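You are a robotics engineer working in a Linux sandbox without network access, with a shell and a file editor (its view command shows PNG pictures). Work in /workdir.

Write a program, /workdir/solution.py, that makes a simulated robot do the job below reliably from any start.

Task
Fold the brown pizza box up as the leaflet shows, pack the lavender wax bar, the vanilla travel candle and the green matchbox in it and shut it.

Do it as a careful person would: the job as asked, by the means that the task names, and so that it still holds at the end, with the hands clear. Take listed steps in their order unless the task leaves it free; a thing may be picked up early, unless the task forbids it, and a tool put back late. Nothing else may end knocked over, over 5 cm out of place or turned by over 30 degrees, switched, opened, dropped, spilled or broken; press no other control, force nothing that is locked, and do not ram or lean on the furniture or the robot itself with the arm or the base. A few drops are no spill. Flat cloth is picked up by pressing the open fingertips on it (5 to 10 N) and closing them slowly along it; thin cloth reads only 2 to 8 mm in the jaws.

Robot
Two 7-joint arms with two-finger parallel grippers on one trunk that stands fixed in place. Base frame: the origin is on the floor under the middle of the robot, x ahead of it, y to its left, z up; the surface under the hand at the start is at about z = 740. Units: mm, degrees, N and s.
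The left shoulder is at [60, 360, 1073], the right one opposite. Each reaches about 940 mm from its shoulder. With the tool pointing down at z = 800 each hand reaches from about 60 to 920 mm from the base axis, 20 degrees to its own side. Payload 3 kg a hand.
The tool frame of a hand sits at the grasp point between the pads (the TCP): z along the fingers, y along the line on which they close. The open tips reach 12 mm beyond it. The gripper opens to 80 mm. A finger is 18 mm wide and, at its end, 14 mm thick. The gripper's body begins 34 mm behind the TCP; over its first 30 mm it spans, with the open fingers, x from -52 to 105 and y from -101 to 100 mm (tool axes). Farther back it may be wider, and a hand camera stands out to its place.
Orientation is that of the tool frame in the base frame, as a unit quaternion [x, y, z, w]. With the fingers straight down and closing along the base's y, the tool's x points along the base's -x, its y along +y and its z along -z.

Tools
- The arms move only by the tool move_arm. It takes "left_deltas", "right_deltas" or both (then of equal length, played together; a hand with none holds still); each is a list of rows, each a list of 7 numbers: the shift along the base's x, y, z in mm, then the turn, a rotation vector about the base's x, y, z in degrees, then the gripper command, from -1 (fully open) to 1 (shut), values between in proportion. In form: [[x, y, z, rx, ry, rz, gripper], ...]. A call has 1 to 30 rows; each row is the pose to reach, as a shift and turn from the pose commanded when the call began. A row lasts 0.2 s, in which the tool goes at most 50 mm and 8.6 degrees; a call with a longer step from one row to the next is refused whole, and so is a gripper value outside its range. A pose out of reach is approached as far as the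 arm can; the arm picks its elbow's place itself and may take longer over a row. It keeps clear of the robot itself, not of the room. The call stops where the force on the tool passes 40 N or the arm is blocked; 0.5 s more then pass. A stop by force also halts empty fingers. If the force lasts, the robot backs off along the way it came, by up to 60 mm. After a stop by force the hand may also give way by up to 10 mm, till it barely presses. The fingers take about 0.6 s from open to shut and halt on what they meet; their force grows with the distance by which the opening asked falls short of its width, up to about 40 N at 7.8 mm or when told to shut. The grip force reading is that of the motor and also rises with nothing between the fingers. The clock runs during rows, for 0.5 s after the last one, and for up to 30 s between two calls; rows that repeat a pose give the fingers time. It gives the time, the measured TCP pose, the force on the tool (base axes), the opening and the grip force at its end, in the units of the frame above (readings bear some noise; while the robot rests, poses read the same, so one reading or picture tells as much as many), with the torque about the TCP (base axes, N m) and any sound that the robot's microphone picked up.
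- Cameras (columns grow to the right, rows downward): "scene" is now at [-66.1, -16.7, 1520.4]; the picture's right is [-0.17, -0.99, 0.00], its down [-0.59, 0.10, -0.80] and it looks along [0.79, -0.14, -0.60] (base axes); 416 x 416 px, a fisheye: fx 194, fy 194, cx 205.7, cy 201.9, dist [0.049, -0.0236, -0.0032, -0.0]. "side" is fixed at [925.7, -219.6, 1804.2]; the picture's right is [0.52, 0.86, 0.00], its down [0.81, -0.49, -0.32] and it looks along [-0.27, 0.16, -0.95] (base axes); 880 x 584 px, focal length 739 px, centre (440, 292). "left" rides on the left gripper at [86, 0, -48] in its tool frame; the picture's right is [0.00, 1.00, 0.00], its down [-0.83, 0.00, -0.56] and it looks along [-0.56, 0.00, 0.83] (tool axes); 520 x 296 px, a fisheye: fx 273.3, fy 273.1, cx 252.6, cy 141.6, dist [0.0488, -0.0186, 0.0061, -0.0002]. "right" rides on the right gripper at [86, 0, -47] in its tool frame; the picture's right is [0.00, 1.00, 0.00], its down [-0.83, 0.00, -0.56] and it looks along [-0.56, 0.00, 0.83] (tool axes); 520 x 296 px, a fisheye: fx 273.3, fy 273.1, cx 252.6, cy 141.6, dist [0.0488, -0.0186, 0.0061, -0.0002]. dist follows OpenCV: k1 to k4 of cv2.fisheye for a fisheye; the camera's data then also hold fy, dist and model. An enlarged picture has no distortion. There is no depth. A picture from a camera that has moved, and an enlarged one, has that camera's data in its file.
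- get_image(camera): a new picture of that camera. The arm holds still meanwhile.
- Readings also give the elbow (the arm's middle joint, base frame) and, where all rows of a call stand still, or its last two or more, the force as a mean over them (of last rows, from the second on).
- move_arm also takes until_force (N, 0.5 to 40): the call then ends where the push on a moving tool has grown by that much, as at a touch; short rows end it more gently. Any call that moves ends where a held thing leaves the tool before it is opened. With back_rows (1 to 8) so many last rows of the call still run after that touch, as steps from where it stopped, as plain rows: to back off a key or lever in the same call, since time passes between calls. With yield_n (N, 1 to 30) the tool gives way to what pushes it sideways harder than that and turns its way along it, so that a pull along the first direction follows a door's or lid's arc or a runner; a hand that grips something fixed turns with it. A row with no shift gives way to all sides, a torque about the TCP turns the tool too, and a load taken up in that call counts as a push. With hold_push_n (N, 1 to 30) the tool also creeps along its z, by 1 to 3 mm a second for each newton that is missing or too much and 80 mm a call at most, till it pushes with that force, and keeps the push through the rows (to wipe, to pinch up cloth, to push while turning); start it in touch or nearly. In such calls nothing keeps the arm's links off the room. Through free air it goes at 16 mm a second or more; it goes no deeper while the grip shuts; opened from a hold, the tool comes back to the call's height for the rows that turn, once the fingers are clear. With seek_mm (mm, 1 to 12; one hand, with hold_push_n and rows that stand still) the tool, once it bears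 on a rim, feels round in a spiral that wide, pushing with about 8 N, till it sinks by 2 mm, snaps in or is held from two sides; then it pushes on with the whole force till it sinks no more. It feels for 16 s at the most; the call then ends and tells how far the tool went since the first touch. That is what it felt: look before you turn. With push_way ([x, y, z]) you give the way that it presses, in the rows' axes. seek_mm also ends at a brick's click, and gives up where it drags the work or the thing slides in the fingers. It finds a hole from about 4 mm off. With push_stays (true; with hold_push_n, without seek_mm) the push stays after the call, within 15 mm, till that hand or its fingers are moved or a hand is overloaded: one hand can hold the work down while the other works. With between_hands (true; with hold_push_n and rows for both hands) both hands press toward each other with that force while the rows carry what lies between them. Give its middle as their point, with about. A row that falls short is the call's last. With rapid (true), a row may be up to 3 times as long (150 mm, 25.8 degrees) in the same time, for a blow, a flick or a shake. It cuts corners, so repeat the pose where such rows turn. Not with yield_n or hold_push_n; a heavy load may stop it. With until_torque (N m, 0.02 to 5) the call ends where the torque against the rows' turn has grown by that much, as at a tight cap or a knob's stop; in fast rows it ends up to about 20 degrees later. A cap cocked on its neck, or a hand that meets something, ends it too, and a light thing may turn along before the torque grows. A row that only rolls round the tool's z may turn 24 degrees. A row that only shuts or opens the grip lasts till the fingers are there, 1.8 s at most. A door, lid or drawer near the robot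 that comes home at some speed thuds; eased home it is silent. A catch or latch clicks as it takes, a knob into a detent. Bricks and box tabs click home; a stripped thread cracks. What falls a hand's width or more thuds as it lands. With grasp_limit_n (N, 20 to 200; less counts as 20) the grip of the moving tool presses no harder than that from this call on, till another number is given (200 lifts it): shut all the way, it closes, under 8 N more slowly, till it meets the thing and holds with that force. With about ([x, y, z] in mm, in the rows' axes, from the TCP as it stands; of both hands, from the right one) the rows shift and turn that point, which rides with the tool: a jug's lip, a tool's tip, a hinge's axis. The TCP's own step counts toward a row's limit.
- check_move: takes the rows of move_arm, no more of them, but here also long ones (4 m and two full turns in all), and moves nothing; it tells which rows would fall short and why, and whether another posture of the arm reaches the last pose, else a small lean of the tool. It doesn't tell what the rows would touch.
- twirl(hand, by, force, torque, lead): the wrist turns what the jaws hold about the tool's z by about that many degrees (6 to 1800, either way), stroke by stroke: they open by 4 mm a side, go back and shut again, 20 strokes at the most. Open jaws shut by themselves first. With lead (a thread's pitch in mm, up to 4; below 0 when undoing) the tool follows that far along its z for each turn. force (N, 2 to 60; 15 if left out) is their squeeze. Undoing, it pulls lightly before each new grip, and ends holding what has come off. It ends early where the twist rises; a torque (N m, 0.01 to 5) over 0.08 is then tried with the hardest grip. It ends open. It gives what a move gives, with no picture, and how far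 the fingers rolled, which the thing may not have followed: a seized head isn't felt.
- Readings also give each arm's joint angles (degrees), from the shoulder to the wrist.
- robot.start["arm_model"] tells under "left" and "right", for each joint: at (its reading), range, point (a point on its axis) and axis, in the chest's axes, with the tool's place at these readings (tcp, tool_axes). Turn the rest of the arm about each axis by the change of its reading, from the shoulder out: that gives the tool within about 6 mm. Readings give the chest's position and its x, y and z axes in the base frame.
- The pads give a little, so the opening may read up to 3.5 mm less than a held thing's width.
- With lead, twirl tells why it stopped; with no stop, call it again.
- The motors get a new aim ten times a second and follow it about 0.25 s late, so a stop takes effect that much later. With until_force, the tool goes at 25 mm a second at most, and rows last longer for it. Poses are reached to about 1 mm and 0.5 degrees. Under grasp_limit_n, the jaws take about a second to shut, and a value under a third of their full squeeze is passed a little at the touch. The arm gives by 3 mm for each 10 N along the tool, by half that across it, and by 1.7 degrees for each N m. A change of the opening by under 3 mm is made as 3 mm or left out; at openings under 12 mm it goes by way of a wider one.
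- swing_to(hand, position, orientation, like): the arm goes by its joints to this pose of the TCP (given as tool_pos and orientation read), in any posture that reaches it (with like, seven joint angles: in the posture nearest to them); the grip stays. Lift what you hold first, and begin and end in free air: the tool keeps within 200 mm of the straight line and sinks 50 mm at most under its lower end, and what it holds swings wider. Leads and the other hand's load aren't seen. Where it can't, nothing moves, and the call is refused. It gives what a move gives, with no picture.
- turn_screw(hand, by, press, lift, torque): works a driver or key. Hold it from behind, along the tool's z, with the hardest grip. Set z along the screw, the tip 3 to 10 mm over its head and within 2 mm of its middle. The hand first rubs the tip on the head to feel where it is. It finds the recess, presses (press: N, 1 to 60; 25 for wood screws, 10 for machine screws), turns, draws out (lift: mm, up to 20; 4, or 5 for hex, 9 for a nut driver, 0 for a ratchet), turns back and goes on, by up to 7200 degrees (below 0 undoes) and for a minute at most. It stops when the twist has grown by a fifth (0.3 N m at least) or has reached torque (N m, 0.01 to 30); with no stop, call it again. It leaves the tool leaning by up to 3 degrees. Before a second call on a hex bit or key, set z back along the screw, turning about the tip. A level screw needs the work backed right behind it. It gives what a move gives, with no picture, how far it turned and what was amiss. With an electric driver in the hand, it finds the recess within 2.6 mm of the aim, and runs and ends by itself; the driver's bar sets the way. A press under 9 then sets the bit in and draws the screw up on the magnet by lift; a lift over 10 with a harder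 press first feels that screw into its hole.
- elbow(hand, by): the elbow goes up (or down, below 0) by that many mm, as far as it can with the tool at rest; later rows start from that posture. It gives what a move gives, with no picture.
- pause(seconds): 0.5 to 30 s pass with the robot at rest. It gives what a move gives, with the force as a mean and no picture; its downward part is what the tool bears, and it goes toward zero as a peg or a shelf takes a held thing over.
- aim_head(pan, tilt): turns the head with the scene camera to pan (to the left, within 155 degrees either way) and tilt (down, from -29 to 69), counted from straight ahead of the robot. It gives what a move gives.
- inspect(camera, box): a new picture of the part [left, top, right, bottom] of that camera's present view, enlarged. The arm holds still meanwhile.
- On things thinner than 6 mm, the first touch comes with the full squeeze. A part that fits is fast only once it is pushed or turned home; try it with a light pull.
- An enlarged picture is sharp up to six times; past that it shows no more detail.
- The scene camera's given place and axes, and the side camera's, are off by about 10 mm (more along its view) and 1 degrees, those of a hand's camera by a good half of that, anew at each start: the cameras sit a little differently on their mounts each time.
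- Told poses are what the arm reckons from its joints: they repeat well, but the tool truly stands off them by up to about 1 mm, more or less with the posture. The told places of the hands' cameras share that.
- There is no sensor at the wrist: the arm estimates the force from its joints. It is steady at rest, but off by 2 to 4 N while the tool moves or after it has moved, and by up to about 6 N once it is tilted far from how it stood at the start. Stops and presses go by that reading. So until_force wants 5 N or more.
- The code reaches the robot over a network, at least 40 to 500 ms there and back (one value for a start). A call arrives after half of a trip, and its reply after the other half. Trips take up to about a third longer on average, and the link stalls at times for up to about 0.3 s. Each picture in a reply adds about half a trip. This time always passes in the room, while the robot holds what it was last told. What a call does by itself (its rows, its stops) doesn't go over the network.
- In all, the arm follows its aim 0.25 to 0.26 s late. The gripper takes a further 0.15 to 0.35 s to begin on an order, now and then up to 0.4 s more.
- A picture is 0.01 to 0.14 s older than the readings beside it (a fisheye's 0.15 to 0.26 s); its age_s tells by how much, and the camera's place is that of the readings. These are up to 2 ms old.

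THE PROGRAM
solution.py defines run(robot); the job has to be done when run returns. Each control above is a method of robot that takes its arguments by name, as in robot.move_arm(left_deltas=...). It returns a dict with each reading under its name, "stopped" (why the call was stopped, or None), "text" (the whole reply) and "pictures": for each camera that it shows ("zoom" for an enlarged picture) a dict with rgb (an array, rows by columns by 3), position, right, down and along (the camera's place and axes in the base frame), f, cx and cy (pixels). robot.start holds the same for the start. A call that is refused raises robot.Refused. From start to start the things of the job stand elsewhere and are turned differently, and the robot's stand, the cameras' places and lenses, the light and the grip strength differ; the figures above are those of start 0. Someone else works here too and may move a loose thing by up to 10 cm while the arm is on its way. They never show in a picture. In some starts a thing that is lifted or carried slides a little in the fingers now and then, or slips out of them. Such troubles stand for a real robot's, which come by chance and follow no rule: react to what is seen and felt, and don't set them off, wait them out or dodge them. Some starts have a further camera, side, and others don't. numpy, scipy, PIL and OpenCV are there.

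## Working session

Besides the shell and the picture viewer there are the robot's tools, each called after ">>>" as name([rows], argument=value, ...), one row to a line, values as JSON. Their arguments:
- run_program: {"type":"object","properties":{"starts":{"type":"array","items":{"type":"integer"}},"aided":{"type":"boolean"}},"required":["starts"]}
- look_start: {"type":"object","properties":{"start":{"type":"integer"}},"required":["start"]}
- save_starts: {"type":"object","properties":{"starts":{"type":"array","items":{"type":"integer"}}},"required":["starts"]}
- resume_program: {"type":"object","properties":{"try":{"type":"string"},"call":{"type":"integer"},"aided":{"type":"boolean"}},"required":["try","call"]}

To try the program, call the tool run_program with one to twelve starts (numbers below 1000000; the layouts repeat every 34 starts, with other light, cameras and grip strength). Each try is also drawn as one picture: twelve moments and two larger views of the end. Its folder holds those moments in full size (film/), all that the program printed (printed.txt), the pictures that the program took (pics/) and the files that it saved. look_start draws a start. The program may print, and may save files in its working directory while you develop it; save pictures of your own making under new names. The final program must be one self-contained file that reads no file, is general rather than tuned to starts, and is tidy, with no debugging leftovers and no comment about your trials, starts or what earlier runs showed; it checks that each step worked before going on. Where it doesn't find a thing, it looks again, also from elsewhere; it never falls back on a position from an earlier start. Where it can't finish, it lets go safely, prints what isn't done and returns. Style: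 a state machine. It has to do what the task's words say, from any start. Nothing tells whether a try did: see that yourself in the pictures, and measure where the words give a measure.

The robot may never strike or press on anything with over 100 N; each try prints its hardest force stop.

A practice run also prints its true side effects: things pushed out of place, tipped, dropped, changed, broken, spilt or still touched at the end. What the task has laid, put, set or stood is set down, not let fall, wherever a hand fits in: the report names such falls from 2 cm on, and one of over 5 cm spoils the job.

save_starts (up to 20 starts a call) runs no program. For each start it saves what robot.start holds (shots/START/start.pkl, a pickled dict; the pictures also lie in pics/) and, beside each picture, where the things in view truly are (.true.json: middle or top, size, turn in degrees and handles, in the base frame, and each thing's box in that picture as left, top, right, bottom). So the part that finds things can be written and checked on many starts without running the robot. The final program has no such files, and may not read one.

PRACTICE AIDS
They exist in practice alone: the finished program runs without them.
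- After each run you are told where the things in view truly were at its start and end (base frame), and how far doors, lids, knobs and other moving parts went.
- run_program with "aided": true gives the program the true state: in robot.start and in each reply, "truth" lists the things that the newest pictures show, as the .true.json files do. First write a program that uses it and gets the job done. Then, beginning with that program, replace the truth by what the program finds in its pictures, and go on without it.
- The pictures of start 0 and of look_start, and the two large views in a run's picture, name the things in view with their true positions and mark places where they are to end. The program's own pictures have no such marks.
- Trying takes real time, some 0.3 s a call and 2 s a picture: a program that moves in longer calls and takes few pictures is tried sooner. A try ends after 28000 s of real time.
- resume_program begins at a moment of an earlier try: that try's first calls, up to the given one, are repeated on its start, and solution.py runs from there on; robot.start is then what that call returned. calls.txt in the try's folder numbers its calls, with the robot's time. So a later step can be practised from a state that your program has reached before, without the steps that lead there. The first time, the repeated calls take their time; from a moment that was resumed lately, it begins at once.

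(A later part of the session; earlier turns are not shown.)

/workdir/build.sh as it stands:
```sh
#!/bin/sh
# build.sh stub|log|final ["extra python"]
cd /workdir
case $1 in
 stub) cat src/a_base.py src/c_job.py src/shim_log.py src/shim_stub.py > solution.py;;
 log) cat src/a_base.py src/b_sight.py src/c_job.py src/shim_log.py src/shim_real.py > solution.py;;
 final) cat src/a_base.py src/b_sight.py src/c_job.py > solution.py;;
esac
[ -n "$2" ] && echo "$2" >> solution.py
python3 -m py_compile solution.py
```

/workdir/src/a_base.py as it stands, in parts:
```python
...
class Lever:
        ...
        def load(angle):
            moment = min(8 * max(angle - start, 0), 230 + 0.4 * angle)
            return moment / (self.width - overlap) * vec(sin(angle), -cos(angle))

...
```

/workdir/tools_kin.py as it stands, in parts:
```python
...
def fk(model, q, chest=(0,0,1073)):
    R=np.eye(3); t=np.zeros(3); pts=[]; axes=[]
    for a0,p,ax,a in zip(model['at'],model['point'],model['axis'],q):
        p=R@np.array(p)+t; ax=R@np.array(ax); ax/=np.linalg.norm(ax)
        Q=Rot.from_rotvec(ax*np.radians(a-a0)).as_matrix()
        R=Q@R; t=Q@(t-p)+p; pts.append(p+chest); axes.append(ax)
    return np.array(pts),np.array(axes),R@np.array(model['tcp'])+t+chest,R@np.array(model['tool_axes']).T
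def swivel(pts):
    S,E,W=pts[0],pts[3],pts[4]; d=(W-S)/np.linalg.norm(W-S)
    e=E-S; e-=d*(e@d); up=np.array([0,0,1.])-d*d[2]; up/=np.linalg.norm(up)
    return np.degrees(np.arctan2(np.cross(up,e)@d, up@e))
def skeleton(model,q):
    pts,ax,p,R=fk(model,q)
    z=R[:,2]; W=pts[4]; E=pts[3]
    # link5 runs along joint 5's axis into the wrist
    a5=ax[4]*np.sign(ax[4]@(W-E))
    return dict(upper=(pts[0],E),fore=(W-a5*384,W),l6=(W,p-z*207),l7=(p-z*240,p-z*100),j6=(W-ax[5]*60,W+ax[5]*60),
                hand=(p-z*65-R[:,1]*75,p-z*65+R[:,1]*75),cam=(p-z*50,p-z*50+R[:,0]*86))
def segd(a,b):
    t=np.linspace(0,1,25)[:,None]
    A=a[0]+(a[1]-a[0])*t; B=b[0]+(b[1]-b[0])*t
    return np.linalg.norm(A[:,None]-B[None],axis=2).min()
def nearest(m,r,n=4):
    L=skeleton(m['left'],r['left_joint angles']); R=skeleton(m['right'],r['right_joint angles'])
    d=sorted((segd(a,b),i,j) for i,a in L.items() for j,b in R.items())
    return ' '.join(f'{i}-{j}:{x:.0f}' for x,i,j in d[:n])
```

View /workdir/runs/065_start2/film.png

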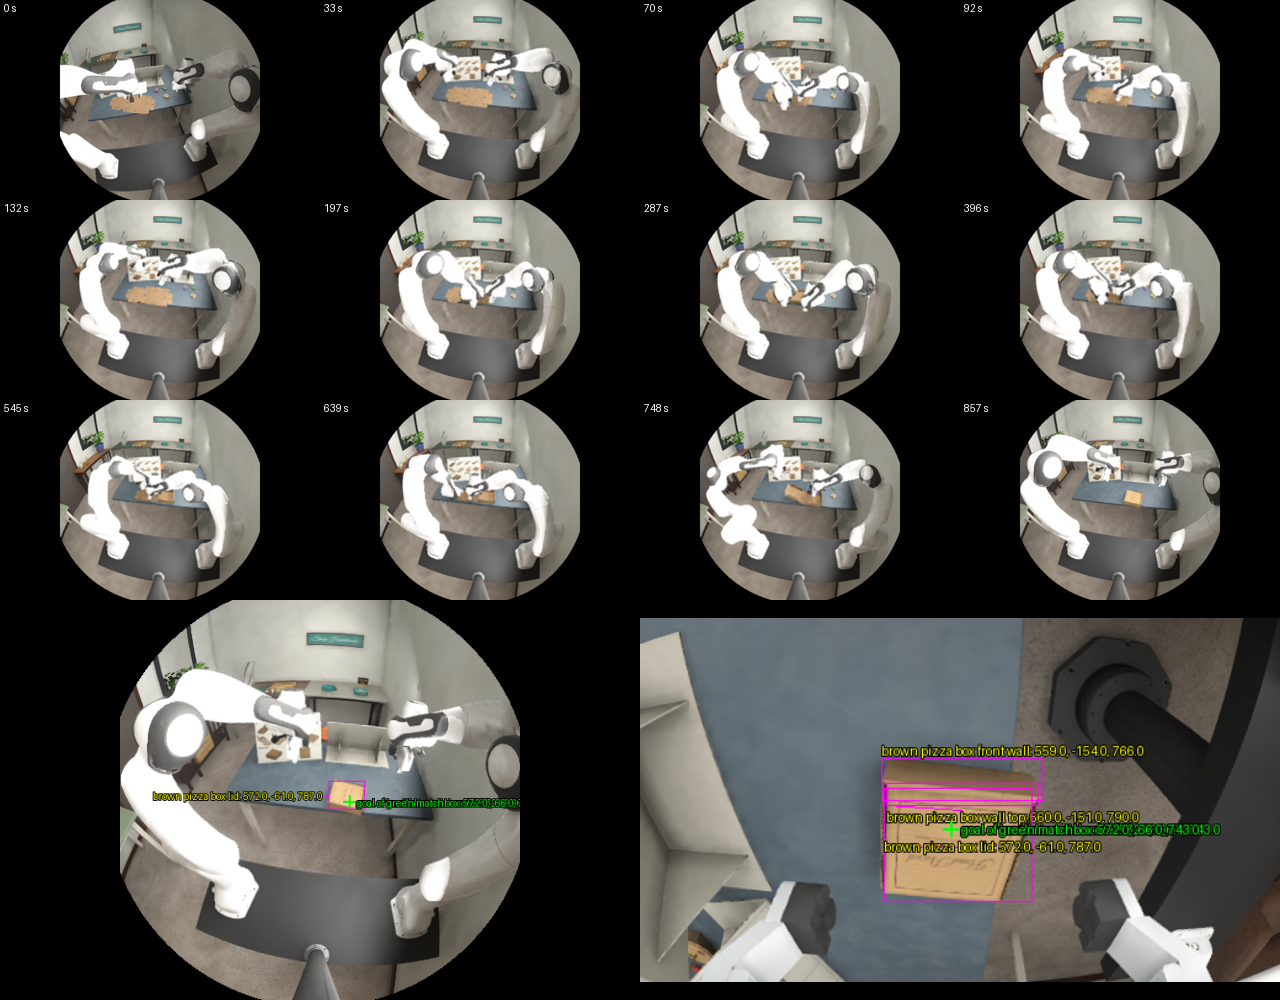

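```bash
cd /workdir; cat > tools_near.py <<'E'
import sys,pickle,glob,numpy as np
from tools_kin import *
d=sorted(glob.glob(f"runs/{int(sys.argv[1].split(':')[0]):03d}_start{sys.argv[1].split(':')[1]}"))[0]
L=pickle.load(open(d+'/log.pkl','rb')); m=pickle.load(open('shots/0/start.pkl','rb'))['arm_model']
if len(sys.argv)>2:
    for r in L:
        if str(r['n']) in sys.argv[2:]:
            print(r['n'],r['state'],nearest(m,r),'swivel',[round(swivel(fk(m[h],r[h+'_joint angles'])[0])) for h in('left','right')])
else:
    best={}
    for r in L:
        if 'left_joint angles' not in r: continue
        s=nearest(m,r,3); st=[x for x in r['stack'] if x[0] not in ('call','play','go','move','run','step','run0','shift','grip','stroke','wait')]
        A=skeleton(m['left'],r['left_joint angles']); B=skeleton(m['right'],r['right_joint angles'])
        dd=min((segd(A[i],B[j]),i,j) for i in ('upper','fore','l6','j6','l7') for j in ('upper','fore','l6','j6','l7'))
        k=(r['state'],st[1][0] if len(st)>1 else '')
        if k not in best or dd[0]<best[k][0][0]: best[k]=(dd,r['n'],s)
    for k,v in best.items():
        if v[0][0]<215: print(k,f'{v[0][0]:.0f}',v[0][1:],v[1],v[2])
E
python3 tools_near.py 65:2 487; python3 tools_near.py 65:20 497 521;  python3 tools_near.py 65:14 315 357 378 397 585 587; echo; python3 tools_near.py 65:14; echo;  python3 tools_near.py 65:2; grep edge runs/06[015]_*/trace.txt
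```

```text
487 BACK_WALL cam-j6:130 hand-j6:146 hand-hand:147 hand-l7:151 swivel [-43, 16]
497 BACK_WALL cam-j6:135 hand-j6:137 l7-j6:142 hand-hand:151 swivel [-47, 6]
521 BACK_WALL hand-j6:134 l7-j6:153 cam-j6:160 l6-j6:163 swivel [-50, -20]
315 WINGS hand-hand:122 hand-cam:135 cam-hand:136 j6-j6:140 swivel [-17, 2]
357 WINGS hand-hand:119 cam-hand:130 hand-cam:133 j6-j6:138 swivel [-14, 3]
378 WINGS cam-hand:121 hand-hand:125 hand-cam:127 hand-l7:131 swivel [-12, 3]
397 WINGS cam-hand:118 hand-hand:124 hand-cam:126 hand-l7:130 swivel [-10, 2]
585 BACK_WALL hand-j6:133 l7-j6:147 cam-j6:154 l6-j6:157 swivel [-30, 0]
587 BACK_WALL j6-j6:140 hand-hand:151 l7-j6:160 l6-j6:162 swivel [-30, 0]

('RAISE_SIDES', 'raise_panel') 135 ('j6', 'l7') 73 hand-hand:89 hand-cam:99 cam-hand:101
('RAISE_SIDES', 'leave_lever') 171 ('j6', 'l7') 96 hand-hand:112 cam-hand:128 hand-l7:136
('BEND_SIDES', 'bend') 172 ('j6', 'j6') 148 cam-hand:156 hand-cam:161 hand-hand:162
('BEND_SIDES', 'leave_lever') 198 ('l7', 'j6') 150 cam-hand:180 hand-hand:183 hand-l7:183
('EARS', 'fold_ear') 120 ('j6', 'j6') 196 j6-j6:120 j6-l7:123 j6-l6:124
('LOCK_FRONT', '') 158 ('j6', 'j6') 286 hand-hand:127 l7-hand:149 j6-hand:149
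('LOCK_FRONT', 'insist') 143 ('j6', 'j6') 253 hand-hand:93 cam-hand:121 l7-hand:135
('LOCK_FRONT', 'release_side') 158 ('j6', 'j6') 287 hand-hand:126 l7-hand:149 j6-hand:150
('SHIFT', '') 154 ('j6', 'j6') 301 hand-cam:134 l7-hand:135 hand-hand:138
('SHIFT', 'raise_elbow') 153 ('j6', 'j6') 302 hand-cam:133 l7-hand:135 hand-hand:138
('WINGS', 'left_lever') 183 ('j6', 'l7') 493 cam-hand:179 hand-l7:180 hand-hand:182
('WINGS', 'raise_panel') 111 ('j6', 'l7') 466 hand-hand:104 cam-hand:108 j6-l7:111
('WINGS', '') 140 ('j6', 'j6') 358 hand-hand:122 cam-hand:132 hand-cam:135
('WINGS', 'raise_elbow') 159 ('j6', 'j6') 380 cam-hand:152 hand-cam:153 hand-hand:154
('WINGS', 'leave_lever') 140 ('j6', 'l7') 505 hand-l7:126 cam-hand:129 hand-hand:138
('WINGS', 'bend') 112 ('j6', 'l7') 498 cam-hand:107 hand-hand:112 j6-l7:112
('FLAP', 'raise_panel') 147 ('j6', 'j6') 544 hand-hand:94 hand-cam:97 hand-l7:98
('FLAP', 'leave_lever') 180 ('j6', 'l7') 571 j6-l7:180 j6-l6:187 cam-hand:195
('FLAP', 'bend') 138 ('j6', 'l7') 569 j6-l7:138 j6-l6:139 cam-cam:147
('BACK_WALL', '') 99 ('l7', 'j6') 612 l7-j6:99 l7-fore:102 l7-l6:102
('BACK_WALL', 'raise_elbow') 140 ('l7', 'j6') 614 l7-j6:140 l7-fore:141 l7-l6:141

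('RAISE_SIDES', 'raise_panel') 136 ('j6', 'l7') 75 hand-hand:92 hand-cam:100 cam-hand:101
('RAISE_SIDES', 'leave_lever') 171 ('j6', 'l7') 96 hand-hand:113 cam-hand:128 hand-l7:136
('BEND_SIDES', 'bend') 156 ('j6', 'j6') 148 cam-hand:156 j6-j6:156 hand-cam:161
('BEND_SIDES', 'leave_lever') 173 ('l7', 'j6') 150 hand-j6:172 l7-j6:173 cam-j6:175
('EARS', 'fold_ear') 141 ('j6', 'j6') 196 j6-j6:141 cam-hand:142 hand-cam:142
('LOCK_FRONT', '') 170 ('j6', 'j6') 274 hand-hand:125 l7-hand:148 cam-hand:152
('LOCK_FRONT', 'insist') 157 ('j6', 'j6') 251 hand-hand:96 cam-hand:125 l7-hand:135
('LOCK_FRONT', 'release_side') 170 ('j6', 'j6') 275 hand-hand:124 l7-hand:147 cam-hand:151
('SHIFT', '') 153 ('j6', 'j6') 289 hand-cam:134 l7-hand:136 hand-hand:139
('SHIFT', 'raise_elbow') 154 ('j6', 'j6') 290 hand-cam:134 l7-hand:136 hand-hand:139
('WINGS', 'left_lever') 188 ('j6', 'l7') 356 cam-hand:182 hand-l7:184 hand-hand:185
('WINGS', 'raise_panel') 114 ('j6', 'l7') 358 hand-hand:110 cam-hand:113 hand-cam:113
('WINGS', 'leave_lever') 144 ('j6', 'l7') 408 hand-l7:128 cam-hand:130 hand-hand:139
('WINGS', 'bend') 121 ('j6', 'l6') 405 cam-hand:106 hand-cam:109 hand-hand:110
('FLAP', 'raise_panel') 169 ('j6', 'j6') 446 hand-hand:95 hand-cam:98 hand-l7:99
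('FLAP', 'leave_lever') 204 ('j6', 'j6') 448 hand-l7:141 hand-hand:145 hand-cam:150
('FLAP', 'bend') 165 ('l7', 'l7') 470 cam-cam:148 cam-hand:149 hand-hand:153
('BACK_WALL', '') 124 ('l7', 'l7') 489 l7-hand:110 l6-hand:114 hand-hand:119
('BACK_WALL', 'raise_elbow') 124 ('l7', 'l7') 490 l7-hand:110 l6-hand:113 hand-hand:120
('PACK', 'carry') 212 ('l7', 'l7') 536 hand-l7:210 hand-l6:210 cam-l7:212
('PACK', '') 211 ('l7', 'l7') 537 hand-l7:209 hand-hand:210 cam-l7:211
('PACK', 'raise_elbow') 211 ('l7', 'l7') 538 hand-l7:209 hand-hand:210 cam-l7:211
('SHUT_LID', '') 178 ('l7', 'l7') 549 cam-hand:124 hand-cam:124 cam-cam:126
runs/060_start28/trace.txt:edge [np.float64(450.0), np.float64(450.0)]
runs/061_start1/trace.txt:edge [np.float64(549.0), np.float64(554.0)]
runs/061_start25/trace.txt:edge [np.float64(490.0), np.float64(504.0)]
runs/061_start30/trace.txt:edge [np.float64(446.0), np.float64(444.0)]
runs/061_start4/trace.txt:edge [np.float64(444.0), np.float64(629.0)]
runs/065_start14/trace.txt:edge [np.float64(447.0), np.float64(453.0)]
runs/065_start2/trace.txt:edge [np.float64(507.0), np.float64(504.0)]
runs/065_start20/trace.txt:edge [np.float64(490.0), np.float64(499.0)]
runs/065_start29/trace.txt:edge [np.float64(490.0), np.float64(500.0)]
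runs/065_start5/trace.txt:edge [np.float64(503.0), np.float64(497.0)]
runs/065_start9/trace.txt:edge [np.float64(513.0), np.float64(509.0)]
```

```bash
cd /workdir; python3 - <<'E'
import pickle,numpy as np
from tools_kin import *
np.set_printoptions(precision=2,suppress=True,linewidth=150)
m=pickle.load(open('shots/0/start.pkl','rb'))['arm_model']
for h in ('left','right'): print(h,{k:np.array(v).round(2).tolist() for k,v in m[h].items()})
L=pickle.load(open('runs/065_start14/log.pkl','rb'))
for n in (315,378):
  r=L[n-1]
  for h in ('left','right'):
    pts,ax,p,R=fk(m[h],r[h+'_joint angles']); print(n,h,r[h+'_joint angles'],'tcp',p.round(0),r[h+'_tool_pos']); print(np.c_[pts[3:].round(0),ax[3:]])
  print(r['text'][:400])
E
```

```text
Traceback (most recent call last):
  File "<stdin>", line 5, in <module>
numpy._core._exceptions._UFuncOutputCastingError: Cannot cast ufunc 'multiply' output from dtype('float64') to dtype('bool') with casting rule 'same_kind'
```

```bash
cd /workdir; python3 - <<'E'
import pickle,numpy as np
from tools_kin import *
np.set_printoptions(precision=2,suppress=True,linewidth=150)
m=pickle.load(open('shots/0/start.pkl','rb'))['arm_model']
print({k:v for k,v in m['left'].items()})
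L=pickle.load(open('runs/065_start14/log.pkl','rb'))
for n in (315,):
  r=L[n-1]
  for h in ('left','right'):
    pts,ax,p,R=fk(m[h],r[h+'_joint angles']); print(n,h,r[h+'_joint angles'],'tcp',p.round(0),r[h+'_tool_pos']); print(np.c_[pts[3:].round(0),ax[3:]])
  print(r['text'][:300])
E
```

```text
{'at': [19.53, 10.32, 5.05, 109.79, -1.04, 59.96, 25.02], 'range': [[-164.0, 164.0], [-99.0, 99.0], [-164.0, 164.0], [6.0, 174.0], [-164.0, 164.0], [-33.0, 179.0], [-209.0, 119.0]], 'point': [[60.0, 360.0, 0.0], [60.0, 360.0, 0.0], [113.4, 341.1, 310.9], [187.1, 307.2, 296.2], [526.3, 150.5, 175.2], [526.3, 150.5, 175.2], [606.0, 113.3, 68.1]], 'axis': [[0.0, 0.0, -1.0], [0.3343, 0.9425, 0.0], [-0.1689, 0.0599, -0.9838], [0.4147, 0.9098, -0.0158], [-0.7842, 0.3661, 0.501], [0.423, 0.9061, -0.0001], [0.0004, -0.0001, 1.0]], 'slides': [False, False, False, False, False, False, False], 'tcp': [606.0, 113.3, -31.9], 'tool_axes': [[-1.0, 0.0, 0.0004], [0.0, 1.0, 0.0001], [-0.0004, 0.0001, -1.0]]}
315 left [-27.7, 26.4, 37.1, 157.8, 29.1, -0.9, -113.0] tcp [414. 276. 749.] [414.6, 276.2, 749.1]
[[ 260.    409.   1327.      0.11    0.96   -0.27]
 [ 334.    297.    958.      0.02    0.27    0.96]
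 [ 334.    297.    958.     -0.39    0.89   -0.24]
 [ 415.    302.    845.      0.01    0.26    0.97]]
315 right [44.7, 54.7, 2.8, 85.3, 11.1, 31.6, -52.7] tcp [553. 184. 757.] [553.0, 184.1, 756.6]
[[ 274.   -142.   1188.     -0.72    0.69    0.04]
 [ 482.     89.    948.      0.42    0.49   -0.77]
 [ 482.     89.    948.     -0.6     0.78    0.16]
 [ 552.    163.    854.      0.01    0.21   -0.98]]
time_s: 476.3
left_tool_pos: [414.6, 276.2, 749.1]
left_orientation: [0.702, 0.7, -0.094, 0.091]
left_contact_force: [0.2, -1.2, 1.3]
left_wrist_torque: [0.17, 0.04, 0.07]
left_opening: 0.0
left_grasp_force: 25.8
left_joint angles: [-27.7, 26.4, 37.1, 157.8, 29.1, -0.9, -113.0]
left_elbow: [260.0, 4
```

```bash
cd /workdir; cat >> tools_kin.py <<'E'

def capsules(model,q,s=1):
    pts,ax,p,R=fk(model,q); x,y,z=R.T; W=pts[4]; E=pts[3]
    a5=ax[4]*np.sign(ax[4]@(W-E)); a6=ax[5]*s; J=p-z*207
    return dict(fore=(W-a5*384,W-a5*210,58),plate=(W-a5*150+a6*70,W+a6*85,42),l6=(W,J,50),l6b=(J-z*35,J+z*45,46),l7=(J+z*60,J+z*90,45),
                hand=(p-z*66-y*72,p-z*66+y*72,32),block=(p-z*60,p-z*60-x*28,24),cam=(p-z*65,p-z*55+x*84,22))
def clearance(m,ql,qr,s=(1,1),n=2):
    L=capsules(m['left'],ql,s[0]); R=capsules(m['right'],qr,s[1])
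    d=sorted((segd(a,b)-a[2]-b[2],i,j) for i,a in L.items() for j,b in R.items())
    return d[:n]
E
python3 - <<'E'
import pickle,numpy as np
from tools_kin import *
m=pickle.load(open('shots/0/start.pkl','rb'))['arm_model']
ev={2:[487,358,405,196],20:[497,521],14:[315,357,378,397,585,587,73,196,466,498,253]}
for s in ((1,1),(-1,-1)):
  print(s)
  for st,ns in ev.items():
    L=pickle.load(open(f'runs/065_start{st}/log.pkl','rb'))
    for n in ns:
        r=L[n-1]; print(st,n,'X' if 'text' in r else ' ',' '.join(f'{i}-{j}:{x:.0f}' for x,i,j in clearance(m,r['left_joint angles'],r['right_joint angles'],s)))
E
```

```text
(1, 1)
2 487 X cam-plate:43 l7-plate:43
2 358   block-hand:34 hand-block:34
2 405   block-hand:26 hand-block:26
2 196   block-block:49 hand-block:60
20 497 X l7-plate:31 l6b-plate:31
20 521 X l6-plate:35 l6b-plate:37
14 315 X hand-hand:59 block-hand:59
14 357 X block-hand:55 hand-block:55
14 378 X hand-block:44 block-hand:45
14 397 X block-hand:43 hand-block:43
14 585 X l6-plate:29 l6b-plate:33
14 587 X l6-plate:46 l6b-plate:48
14 73   hand-hand:26 hand-block:26
14 196   l6-plate:34 block-block:51
14 466   hand-block:34 block-hand:34
14 498   hand-block:32 block-hand:33
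14 253   hand-hand:32 block-hand:50
(-1, -1)
2 487 X hand-l7:77 hand-l6b:77
2 358   plate-l6:2 plate-l6b:6
2 405   plate-l6:8 plate-l6b:11
2 196   plate-l6:49 block-block:49
20 497 X plate-fore:85 hand-l7:85
20 521 X plate-fore:61 hand-l6:104
14 315 X hand-hand:59 block-hand:59
14 357 X block-hand:55 hand-block:55
14 378 X hand-block:44 block-hand:45
14 397 X block-hand:43 hand-block:43
14 585 X plate-fore:81 plate-l6:88
14 587 X plate-l6:84 hand-hand:89
14 73   plate-l6:25 hand-hand:26
14 196   plate-l6:11 plate-l6b:15
14 466   plate-l6b:5 plate-l6:5
14 498   plate-l6b:3 plate-l6:6
14 253   hand-hand:32 plate-l6:47
```

```bash
cd /workdir; python3 - <<'E'
import pickle,numpy as np
from tools_kin import *
m=pickle.load(open('shots/0/start.pkl','rb'))['arm_model']
ev={2:[487,358,405,196],20:[497,521],14:[315,357,378,397,585,587,73,196,466,498,253]}
for s in ((-1,1),):
  for st,ns in ev.items():
    L=pickle.load(open(f'runs/065_start{st}/log.pkl','rb'))
    for n in ns:
        r=L[n-1]; print(st,n,'X' if 'text' in r else ' ',' '.join(f'{i}-{j}:{x:.0f}' for x,i,j in clearance(m,r['left_joint angles'],r['right_joint angles'],s)))
for st in (14,2):
    L=pickle.load(open(f'runs/065_start{st}/log.pkl','rb')); best={}
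    for r in L:
        if 'left_joint angles' not in r: continue
        c=clearance(m,r['left_joint angles'],r['right_joint angles'],(-1,1),1)[0]
        k=r['state'],c[1],c[2]
        if c[0]<45 and (k not in best or c[0]<best[k][0]): best[k]=(round(c[0]),r['n'])
    print(st,best)
E
```

```text
2 487 X plate-plate:1 cam-plate:43
2 358   plate-l6:2 plate-l6b:6
2 405   plate-l6:8 plate-l6b:11
2 196   plate-plate:20 plate-l6:49
20 497 X plate-plate:5 l7-plate:31
20 521 X plate-plate:3 l6-plate:35
14 315 X plate-plate:9 hand-hand:59
14 357 X plate-plate:8 block-hand:55
14 378 X plate-plate:11 hand-block:44
14 397 X plate-plate:12 block-hand:43
14 585 X plate-plate:13 l6-plate:29
14 587 X plate-plate:19 l6-plate:46
14 73   plate-l6:25 hand-hand:26
14 196   plate-l6:11 plate-l6b:15
14 466   plate-l6b:5 plate-l6:5
14 498   plate-l6b:3 plate-l6:6
14 253   hand-hand:32 plate-plate:36
14 {('RAISE_SIDES', 'plate', 'plate'): (12, 47), ('RAISE_SIDES', 'plate', 'l6'): (25, 73), ('RAISE_SIDES', 'hand', 'hand'): (24, 78), ('RAISE_SIDES', 'hand', 'block'): (25, 94), ('BEND_SIDES', 'plate', 'plate'): (44, 148), ('EARS', 'plate', 'l6'): (11, 197), ('EARS', 'plate', 'plate'): (36, 180), ('LOCK_FRONT', 'plate', 'plate'): (38, 250), ('LOCK_FRONT', 'hand', 'hand'): (32, 254), ('SHIFT', 'plate', 'plate'): (31, 302), ('WINGS', 'plate', 'plate'): (8, 357), ('WINGS', 'plate', 'l6'): (1, 503), ('WINGS', 'plate', 'l6b'): (2, 499), ('FLAP', 'hand', 'block'): (15, 544), ('FLAP', 'plate', 'l6'): (25, 569), ('BACK_WALL', 'plate', 'plate'): (13, 585), ('BACK_WALL', 'l6', 'plate'): (8, 610), ('BACK_WALL', 'l6b', 'l6'): (5, 612)}
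2 {('RAISE_SIDES', 'plate', 'plate'): (12, 48), ('RAISE_SIDES', 'hand', 'block'): (25, 74), ('RAISE_SIDES', 'plate', 'l6'): (26, 75), ('RAISE_SIDES', 'hand', 'hand'): (26, 89), ('BEND_SIDES', 'plate', 'plate'): (28, 148), ('EARS', 'plate', 'l6'): (33, 164), ('EARS', 'plate', 'plate'): (19, 180), ('LOCK_FRONT', 'plate', 'plate'): (40, 250), ('LOCK_FRONT', 'hand', 'hand'): (30, 254), ('SHIFT', 'plate', 'plate'): (31, 289), ('WINGS', 'plate', 'plate'): (9, 303), ('WINGS', 'plate', 'l6'): (2, 357), ('WINGS', 'plate', 'l6b'): (38, 397), ('FLAP', 'hand', 'block'): (16, 446), ('BACK_WALL', 'plate', 'plate'): (1, 487)}
```

```bash
cd /workdir; cat >> tools_kin.py <<'E'

from scipy.optimize import least_squares
def ik(model,q0,p,R,sw):
    def f(q):
        pts,ax,pp,RR=fk(model,q)
        return np.r_[pp-p,Rot.from_matrix(RR@R.T).as_rotvec()*300,(swivel(pts)-sw)*3]
    r=least_squares(f,np.array(q0,float),x_scale=10); lo,hi=np.array(model['range']).T
    return r.x, r.cost, min((r.x-lo).min(),(hi-r.x).min())
E
python3 - <<'E'
import pickle,numpy as np
from tools_kin import *
m=pickle.load(open('shots/0/start.pkl','rb'))['arm_model']
for st,n in ((14,47),(14,315),(14,503),(14,197),(2,180),(2,487),(14,585)):
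    r=pickle.load(open(f'runs/065_start{st}/log.pkl','rb'))[n-1]
    Q={h:r[h+'_joint angles'] for h in ('left','right')}; F={h:fk(m[h],Q[h]) for h in Q}; S={h:swivel(F[h][0]) for h in Q}
    print(st,n,r['state'],{h:round(S[h]) for h in S})
    for sl,sr in ((0,0),(-20,0),(-40,0),(0,25),(-20,25),(-40,25),(-40,45)):
        a=ik(m['left'],Q['left'],F['left'][2],F['left'][3],sl); b=ik(m['right'],Q['right'],F['right'][2],F['right'][3],sr)
        c=clearance(m,a[0],b[0],(-1,1),2)
        print('   ',sl,sr,' '.join(f'{i}-{j}:{x:.0f}' for x,i,j in c),'lim',round(a[2]),round(b[2]),'elbows',fk(m['left'],a[0])[0][3].round(0),fk(m['right'],b[0])[0][3].round(0))
E
```

```text
14 47 RAISE_SIDES {'left': -25, 'right': 20}
    0 0 plate-plate:-33 plate-l6:25 lim 26 53 elbows [ 225.  249. 1332.] [ 260. -164. 1242.]
    -20 0 plate-plate:-29 plate-l6:26 lim 25 53 elbows [ 278.  340. 1315.] [ 260. -164. 1242.]
    -40 0 plate-plate:-36 l6-plate:14 lim 12 53 elbows [ 322.  420. 1259.] [ 260. -164. 1242.]
    0 25 plate-plate:38 hand-hand:64 lim 26 44 elbows [ 225.  249. 1332.] [ 340. -271. 1215.]
    -20 25 plate-plate:37 hand-hand:64 lim 25 44 elbows [ 278.  340. 1315.] [ 340. -271. 1215.]
    -40 25 plate-plate:58 l6-plate:63 lim 12 44 elbows [ 322.  420. 1259.] [ 340. -271. 1215.]
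    -40 45 hand-hand:64 plate-l6:65 lim 12 34 elbows [ 322.  420. 1259.] [ 375. -343. 1157.]
14 315 WINGS {'left': -17, 'right': 2}
    0 0 plate-plate:-26 l6-plate:24 lim 23 44 elbows [ 242.  300. 1337.] [ 268. -136. 1188.]
    -20 0 plate-plate:15 hand-hand:59 lim 16 44 elbows [ 262.  419. 1323.] [ 268. -136. 1188.]
    -40 0 l6-plate:2 l6-l6:50 lim 6 44 elbows [ 304.  485. 1250.] [ 268. -136. 1188.]
    0 25 plate-plate:24 plate-l6:42 lim 23 39 elbows [ 242.  300. 1337.] [ 330. -202. 1168.]
    -20 25 plate-plate:56 hand-hand:59 lim 16 39 elbows [ 262.  419. 1323.] [ 330. -202. 1168.]
    -40 25 l6-l6:51 l6-plate:52 lim 6 39 elbows [ 304.  485. 1250.] [ 330. -202. 1168.]
    -40 45 l6-l6:51 plate-l6:54 lim 6 29 elbows [ 304.  485. 1250.] [ 361. -245. 1129.]
14 503 WINGS {'left': -20, 'right': 0}
    0 0 plate-l6:-16 plate-l6b:-15 lim 55 42 elbows [ 333.  308. 1245.] [ 286. -148. 1175.]
    -20 0 plate-l6:1 plate-l6b:4 lim 51 42 elbows [ 344.  398. 1230.] [ 286. -148. 1175.]
    -40 0 hand-block:24 block-hand:25 lim 40 42 elbows [ 345.  473. 1185.] [ 286. -148. 1175.]
    0 25 plate-l6:-16 plate-l6b:-15 lim 55 37 elbows [ 333.  308. 1245.] [ 340. -213. 1156.]
    -20 25 plate-l6:1 plate-l6b:4 lim 51 37 elbows [ 344.  398. 1230.] [ 340. -213. 1156.]
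    -40 25 hand-block:24 block-hand:25 lim 40 37 elbows [ 345.  473. 1185.] [ 340. -213. 1156.]
    -40 45 hand-block:24 block-hand:25 lim 40 28 elbows [ 345.  473. 1185.] [ 365. -254. 1120.]
14 197 EARS {'left': -6, 'right': 5}
    0 0 plate-l6:10 plate-l6b:13 lim 28 53 elbows [ 220.  264. 1341.] [ 230. -181. 1287.]
    -20 0 plate-plate:-15 plate-l6:36 lim 22 53 elbows [ 266.  360. 1327.] [ 230. -181. 1287.]
    -40 0 l6-plate:13 plate-l6:28 lim 6 53 elbows [ 315.  430. 1265.] [ 230. -181. 1287.]
    0 25 plate-l6:10 plate-l6b:13 lim 28 55 elbows [ 220.  264. 1341.] [ 320. -286. 1256.]
    -20 25 plate-l6:40 plate-l6b:44 lim 22 55 elbows [ 266.  360. 1327.] [ 320. -286. 1256.]
    -40 25 plate-l6:28 plate-l6b:32 lim 6 55 elbows [ 315.  430. 1265.] [ 320. -286. 1256.]
    -40 45 plate-l6:28 plate-l6b:32 lim 6 41 elbows [ 315.  430. 1265.] [ 360. -350. 1202.]
2 180 EARS {'left': -7, 'right': 11}
    0 0 plate-plate:-10 block-block:49 lim 60 41 elbows [ 304.  294. 1280.] [ 322. -191. 1171.]
    -20 0 plate-plate:47 block-block:49 lim 57 41 elbows [ 324.  396. 1262.] [ 322. -191. 1171.]
    -40 0 block-block:49 block-hand:60 lim 44 41 elbows [ 331.  478. 1213.] [ 322. -191. 1171.]
    0 25 plate-plate:19 block-block:49 lim 60 37 elbows [ 304.  294. 1280.] [ 358. -254. 1156.]
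    -20 25 block-block:49 block-hand:60 lim 57 37 elbows [ 324.  396. 1262.] [ 358. -254. 1156.]
    -40 25 block-block:49 block-hand:60 lim 44 37 elbows [ 331.  478. 1213.] [ 358. -254. 1156.]
    -40 45 block-block:49 block-hand:60 lim 44 28 elbows [ 331.  478. 1213.] [ 376. -296. 1122.]
2 487 BACK_WALL {'left': -43, 'right': 16}
    0 0 plate-plate:-50 l6-plate:23 lim 67 48 elbows [ 245.  213. 1298.] [ 251. -237. 1307.]
    -20 0 plate-plate:-34 l7-plate:26 lim 62 48 elbows [ 288.  263. 1285.] [ 251. -237. 1307.]
    -40 0 plate-plate:-22 l7-plate:26 lim 51 48 elbows [ 327.  303. 1253.] [ 251. -237. 1307.]
    0 25 plate-plate:-6 cam-plate:61 lim 67 40 elbows [ 245.  213. 1298.] [ 309. -348. 1283.]
    -20 25 plate-plate:11 cam-plate:61 lim 62 40 elbows [ 288.  263. 1285.] [ 309. -348. 1283.]
    -40 25 plate-plate:24 cam-plate:61 lim 51 40 elbows [ 327.  303. 1253.] [ 309. -348. 1283.]
    -40 45 hand-l7:77 hand-l6b:77 lim 51 41 elbows [ 327.  303. 1253.] [ 340. -470. 1199.]
14 585 BACK_WALL {'left': -30, 'right': 0}
    0 0 plate-plate:-10 l6-plate:28 lim 67 41 elbows [ 209.  243. 1339.] [ 219. -224. 1324.]
    -20 0 plate-plate:6 l6-plate:29 lim 69 41 elbows [ 261.  304. 1324.] [ 219. -224. 1324.]
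    -40 0 plate-plate:17 l6-plate:29 lim 56 41 elbows [ 308.  353. 1285.] [ 219. -224. 1324.]
    0 25 l6-plate:24 hand-plate:26 lim 67 31 elbows [ 209.  243. 1339.] [ 300. -319. 1290.]
    -20 25 l6-plate:24 hand-plate:26 lim 69 31 elbows [ 261.  304. 1324.] [ 300. -319. 1290.]
    -40 25 l6-plate:24 hand-plate:26 lim 56 31 elbows [ 308.  353. 1285.] [ 300. -319. 1290.]
    -40 45 plate-plate:55 l6b-plate:69 lim 56 12 elbows [ 308.  353. 1285.] [ 337. -395. 1242.]
```

```bash
cd /workdir; ./build.sh stub "
def run(robot):
    job = Job(Spy(robot)); arms = job.arms
    try:
        job.clear_hands()
        arms.move(LEFT, Pose(vec(500, 480, TABLE + 280), stance(90), OPEN))
        for at, lean in (((552, 188), 12), ((535, 90), 24), ((660, 180), 12), ((470, -40), 32), ((640, -35), 15)):
            arms.move(RIGHT, Pose(vec(*at, TABLE + 130), stance(270, lean), SHUT))
            for by in (-35, 300, -35, 300):
                arms.call('elbow', hand=RIGHT, by=by); trace('right', at, by, arms.reading['right_elbow'], arms.reading['time_s'], arms.reading['text'].split(chr(10))[-1][:150])
        arms.move(RIGHT, Pose(vec(550, -250, TABLE + 280), stance(270), OPEN))
        for at, lean in (((414, 275), 15), ((400, 180), 18), ((700, 260), 15), ((460, 260), 10)):
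            arms.move(LEFT, Pose(vec(*at, TABLE + 130), stance(90, lean), SHUT))
            for by in (-25, 300, -25, 300):
                arms.call('elbow', hand=LEFT, by=by); trace('left', at, by, arms.reading['left_elbow'], arms.reading['time_s'])
    finally: pickle.dump(LOG, open('log.pkl', 'wb'))
"
```

```text
(no output)
```

>>> run_program(starts=[14], aided=true)

```text
start 14: the program ran to its end; ended at 81 s after 48 calls; force stops 0; side effects: none; picture: runs/066_start14/film.png
truly, at the start (base frame, mm): brown pizza box middle [626.0, 77.0, 741.0], turned -4.0 degrees; lavender wax bar middle [763.0, -246.0, 749.0], turned 107.0 degrees; brown pizza box inside top [626.0, 79.0, 743.0], turned -4.0 degrees; vanilla travel candle middle [553.0, -214.0, 751.0], turned -6.0 degrees; green matchbox middle [684.0, -372.0, 748.0], turned 16.0 degrees; brown pizza box left side middle [520.0, 85.0, 741.0], turned to 0.0 degrees (shut 90.0, open 0.0); brown pizza box left front ear middle [512.0, -27.0, 741.0], turned to -0.0 degrees (shut 90.0, open 0.0); brown pizza box left back ear middle [528.0, 195.0, 741.0], turned to 0.0 degrees (shut 90.0, open 0.0); brown pizza box front wall middle [618.0, -33.0, 741.0], turned to -0.0 degrees (shut 90.0, open 0.0); brown pizza box back wall middle [634.0, 188.0, 741.0], turned to -0.0 degrees (shut 90.0, open 0.0); brown pizza box wall top middle [616.0, -61.0, 741.0], turned to -0.0 degrees (shut 90.0, open 0.0); brown pizza box inner wall middle [614.0, -87.0, 741.0], turned to 0.0 degrees (shut 90.0, open 0.0); brown pizza box left lid wing middle [546.0, 303.0, 741.0], turned to 0.0 degrees (shut 90.0, open 0.0); brown pizza box right side middle [731.0, 70.0, 741.0], turned to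 0.0 degrees (shut 90.0, open 0.0); brown pizza box lid middle [641.0, 293.0, 741.0], turned to 0.0 degrees (shut 90.0, open 0.0); brown pizza box right front ear middle [723.0, -43.0, 741.0], turned to -0.0 degrees (shut 90.0, open 0.0)
truly, at the end (base frame, mm): brown pizza box middle [626.0, 77.0, 741.0], turned -4.0 degrees; lavender wax bar middle [763.0, -246.0, 749.0], turned 107.0 degrees; brown pizza box inside top [626.0, 79.0, 743.0], turned -4.0 degrees; vanilla travel candle middle [553.0, -214.0, 751.0], turned -6.0 degrees; green matchbox middle [684.0, -372.0, 748.0], turned 16.0 degrees; brown pizza box left back ear middle [528.0, 195.0, 741.0], turned to 0.0 degrees (shut 90.0, open 0.0); brown pizza box left lid wing middle [546.0, 303.0, 741.0], turned to 0.0 degrees (shut 90.0, open 0.0); brown pizza box lid middle [641.0, 293.0, 741.0], turned to 0.0 degrees (shut 90.0, open 0.0); brown pizza box left side middle [520.0, 85.0, 741.0], turned to 0.0 degrees (shut 90.0, open 0.0); brown pizza box back wall middle [634.0, 188.0, 741.0], turned to -0.0 degrees (shut 90.0, open 0.0); brown pizza box lid flap middle [648.0, 394.0, 741.0], turned to 0.0 degrees (shut 90.0, open 0.0); brown pizza box right lid wing middle [737.0, 289.0, 741.0], turned to 0.0 degrees (shut 90.0, open 0.0); brown pizza box right back ear middle [739.0, 180.0, 741.0], turned to 0.0 degrees (shut 90.0, open 0.0); brown pizza box left front ear middle [512.0, -27.0, 741.0], turned to -0.0 degrees (shut 90.0, open 0.0); brown pizza box inner wall middle [614.0, -87.0, 741.0], turned to 0.0 degrees (shut 90.0, open 0.0); brown pizza box wall top middle [616.0, -61.0, 741.0], turned to -0.0 degrees (shut 90.0, open 0.0)
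truly, parts that move: brown pizza box left side turns from 90 (shut) to 0 (open) degrees: 0 at the start, 0 to 0 on the way, 0 at the end; brown pizza box left front ear turns from 90 (shut) to 0 (open) degrees: -0 at the start, -0 to -0 on the way, -0 at the end; brown pizza box left back ear turns from 90 (shut) to 0 (open) degrees: 0 at the start, 0 to 0 on the way, 0 at the end; brown pizza box front wall turns from 90 (shut) to 0 (open) degrees: -0 at the start, -0 to -0 on the way, -0 at the end; brown pizza box back wall turns from 90 (shut) to 0 (open) degrees: -0 at the start, -0 to -0 on the way, -0 at the end; brown pizza box wall top turns from 90 (shut) to 0 (open) degrees: -0 at the start, -0 to -0 on the way, -0 at the end; brown pizza box inner wall turns from 90 (shut) to 0 (open) degrees: 0 at the start, 0 to 0 on the way, 0 at the end; brown pizza box left lid wing turns from 90 (shut) to 0 (open) degrees: 0 at the start, 0 to 0 on the way, 0 at the end
```

```bash
cd /workdir; python3 - <<'E'
import pickle,numpy as np
from tools_kin import *
m=pickle.load(open('shots/0/start.pkl','rb'))['arm_model']
L=pickle.load(open('runs/066_start14/log.pkl','rb'))
o=''
for r in L:
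    s=[round(swivel(fk(m[h],r[h+'_joint angles'])[0])) for h in ('left','right')]
    o+=('\n move ' if r['call']=='move_arm' else f" | {r['kw']['hand'][0]}{r['kw']['by']} ")+str(s)+f" t{r['time_s']:.0f}"
print(o)
E
head -4 runs/066_start14/trace.txt
```

```text
 move [0, 1] t3
 move [-5, 1] t6
 move [-5, 12] t8 | r-35 [-5, 34] t10 | r300 [-5, 8] t11 | r-35 [-5, 31] t13 | r300 [-5, 13] t14
 move [-5, 18] t16 | r-35 [-5, 31] t17 | r300 [-5, 14] t18 | r-35 [-5, 29] t20 | r300 [-5, 10] t22
 move [-5, 5] t23 | r-35 [-5, 43] t25 | r300 [-5, 21] t26 | r-35 [-5, 47] t28 | r300 [-5, 13] t29
 move [-5, 23] t32 | r-35 [-5, 32] t33 | r300 [-5, 15] t35 | r-35 [-5, 28] t37 | r300 [-5, 12] t39
 move [-5, 7] t40 | r-35 [-5, 29] t42 | r300 [-5, 3] t44 | r-35 [-5, 27] t45 | r300 [-5, 12] t47
 move [-5, -1] t48
 move [-2, -1] t50 | l-25 [-20, -1] t53 | l300 [-12, -1] t54 | l-25 [-23, -1] t55 | l300 [-9, -1] t57
 move [-6, -1] t59 | l-25 [-21, -1] t61 | l300 [-13, -1] t62 | l-25 [-23, -1] t64 | l300 [-10, -1] t65
 move [36, -1] t68 | l-25 [44, -1] t69 | l300 [9, -1] t71 | l-25 [24, -1] t72 | l300 [14, -1] t74
 move [0, -1] t75 | l-25 [21, -1] t78 | l300 [11, -1] t79 | l-25 [24, -1] t80 | l300 [8, -1] t81
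right (552, 188) -35 [330.0, -242.1, 1212.9] 9.9 head pan, tilt: [4.0, 46.8]
right (552, 188) 300 [267.9, -179.0, 1248.0] 11.4 head pan, tilt: [4.0, 46.8]
right (552, 188) -35 [325.1, -235.7, 1218.9] 12.9 head pan, tilt: [4.0, 46.8]
right (552, 188) 300 [283.0, -193.9, 1244.1] 14.2 head pan, tilt: [4.0, 46.8]
```

```bash
cd /workdir; cat tools_lay.py | head -30; cat tools_cam.py; python3 - <<'E'
import json,glob
for s in range(34):
    T={}
    for f in glob.glob(f'shots/{s}/pics/*.true.json')+glob.glob(f'shots/{s}/*.true.json'):
        d=json.load(open(f))
        for t in (d['things'] if isinstance(d,dict) else d): T[t['name']]=t
    g=[(n.split()[-1],t['centre'][:2],t.get('yaw')) for n,t in T.items() if 'pizza' not in n]
    g=[x for x in g if x[1][1]>-215]
    if g: print(s,T['brown pizza box']['centre'][:2],g)
E
```

```text
import json,glob,numpy as np,cv2
from tools_cam import *
def truth(s):
    T={}
    for f in glob.glob(f'shots/{s}/pics/*.true.json'):
        j=json.load(open(f))
        for t in (j['things'] if isinstance(j,dict) else j): T[t['name']]=t
    return T
if __name__=='__main__':
  tiles=[]
  for s in range(34):
    T=truth(s); b=T['brown pizza box']
    g=[T.get(n) for n in ('lavender wax bar','vanilla travel candle','green matchbox')]
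    p=load(glob.glob(f'shots/{s}/pics/*scene.png')[0])
    o=ortho(p,(0,0),0,740,(330,1050),(-760,660),4)
    print(s,'box',b['centre'][:2],b['yaw'],' '.join(f"({t['centre'][0]:.0f},{t['centre'][1]:.0f},{t['yaw']:.0f})" if t else '?' for t in g))
    cv2.putText(o,str(s),(2,14),0,0.5,(255,255,0),1); tiles.append(o)
  tiles+= [tiles[0]*0]*2
  m=np.vstack([np.hstack(tiles[i:i+4]) for i in range(0,36,4)])
  cv2.imwrite('v/lay.png',m[:,:,::-1])
import numpy as np, cv2, json
def load(path):
    p=json.load(open(path[:-4]+'.json')); p['rgb']=cv2.imread(path)[:,:,::-1].copy(); return p
def project(p,P):
    d=np.asarray(P,float)-np.asarray(p['position'])
    x=d@np.asarray(p['right']); y=d@np.asarray(p['down']); z=d@np.asarray(p['along'])
    if p.get('model')=='fisheye':
        r=np.hypot(x,y); th=np.arctan2(r,z); k=p['dist']
        td=th*(1+k[0]*th**2+k[1]*th**4+k[2]*th**6+k[3]*th**8)
        s=td/np.maximum(r,1e-9)
        return np.stack([p['f']*s*x+p['cx'],p['fy']*s*y+p['cy']],-1)
    return np.stack([p['f']*x/z+p['cx'],p['f']*y/z+p['cy']],-1)
def ortho(p,c,yaw,z,ur,vr,res):
    # rows: u descending, columns: v descending (as the robot sees)
    u=np.arange(ur[1],ur[0],-res); v=np.arange(vr[1],vr[0],-res)
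    V,U=np.meshgrid(v,u); a=np.radians(yaw)
    P=np.stack([c[0]+U*np.cos(a)-V*np.sin(a),c[1]+U*np.sin(a)+V*np.cos(a),np.full(U.shape,z)],-1)
    q=project(p,P).astype(np.float32)
    return cv2.remap(p['rgb'],q[...,0],q[...,1],cv2.INTER_CUBIC)
3 [606.0, -73.0] [('matchbox', [779.0, -101.0], 96.0)]
14 [626.0, 77.0] [('candle', [553.0, -214.0], -6.0)]
15 [592.0, -96.0] [('matchbox', [769.0, -204.0], -60.0)]
16 [604.0, -11.0] [('matchbox', [765.0, -158.0], 114.0)]
19 [641.0, 71.0] [('candle', [660.0, -177.0], 107.0), ('matchbox', [517.0, -181.0], 11.0)]
22 [639.0, 37.0] [('matchbox', [746.0, -196.0], -45.0)]
23 [654.0, 27.0] [('bar', [662.0, -213.0], 6.0), ('matchbox', [809.0, -205.0], 58.0)]
29 [720.0, 86.0] [('matchbox', [783.0, -164.0], 22.0)]
31 [623.0, 28.0] [('matchbox', [712.0, -202.0], -111.0)]
```

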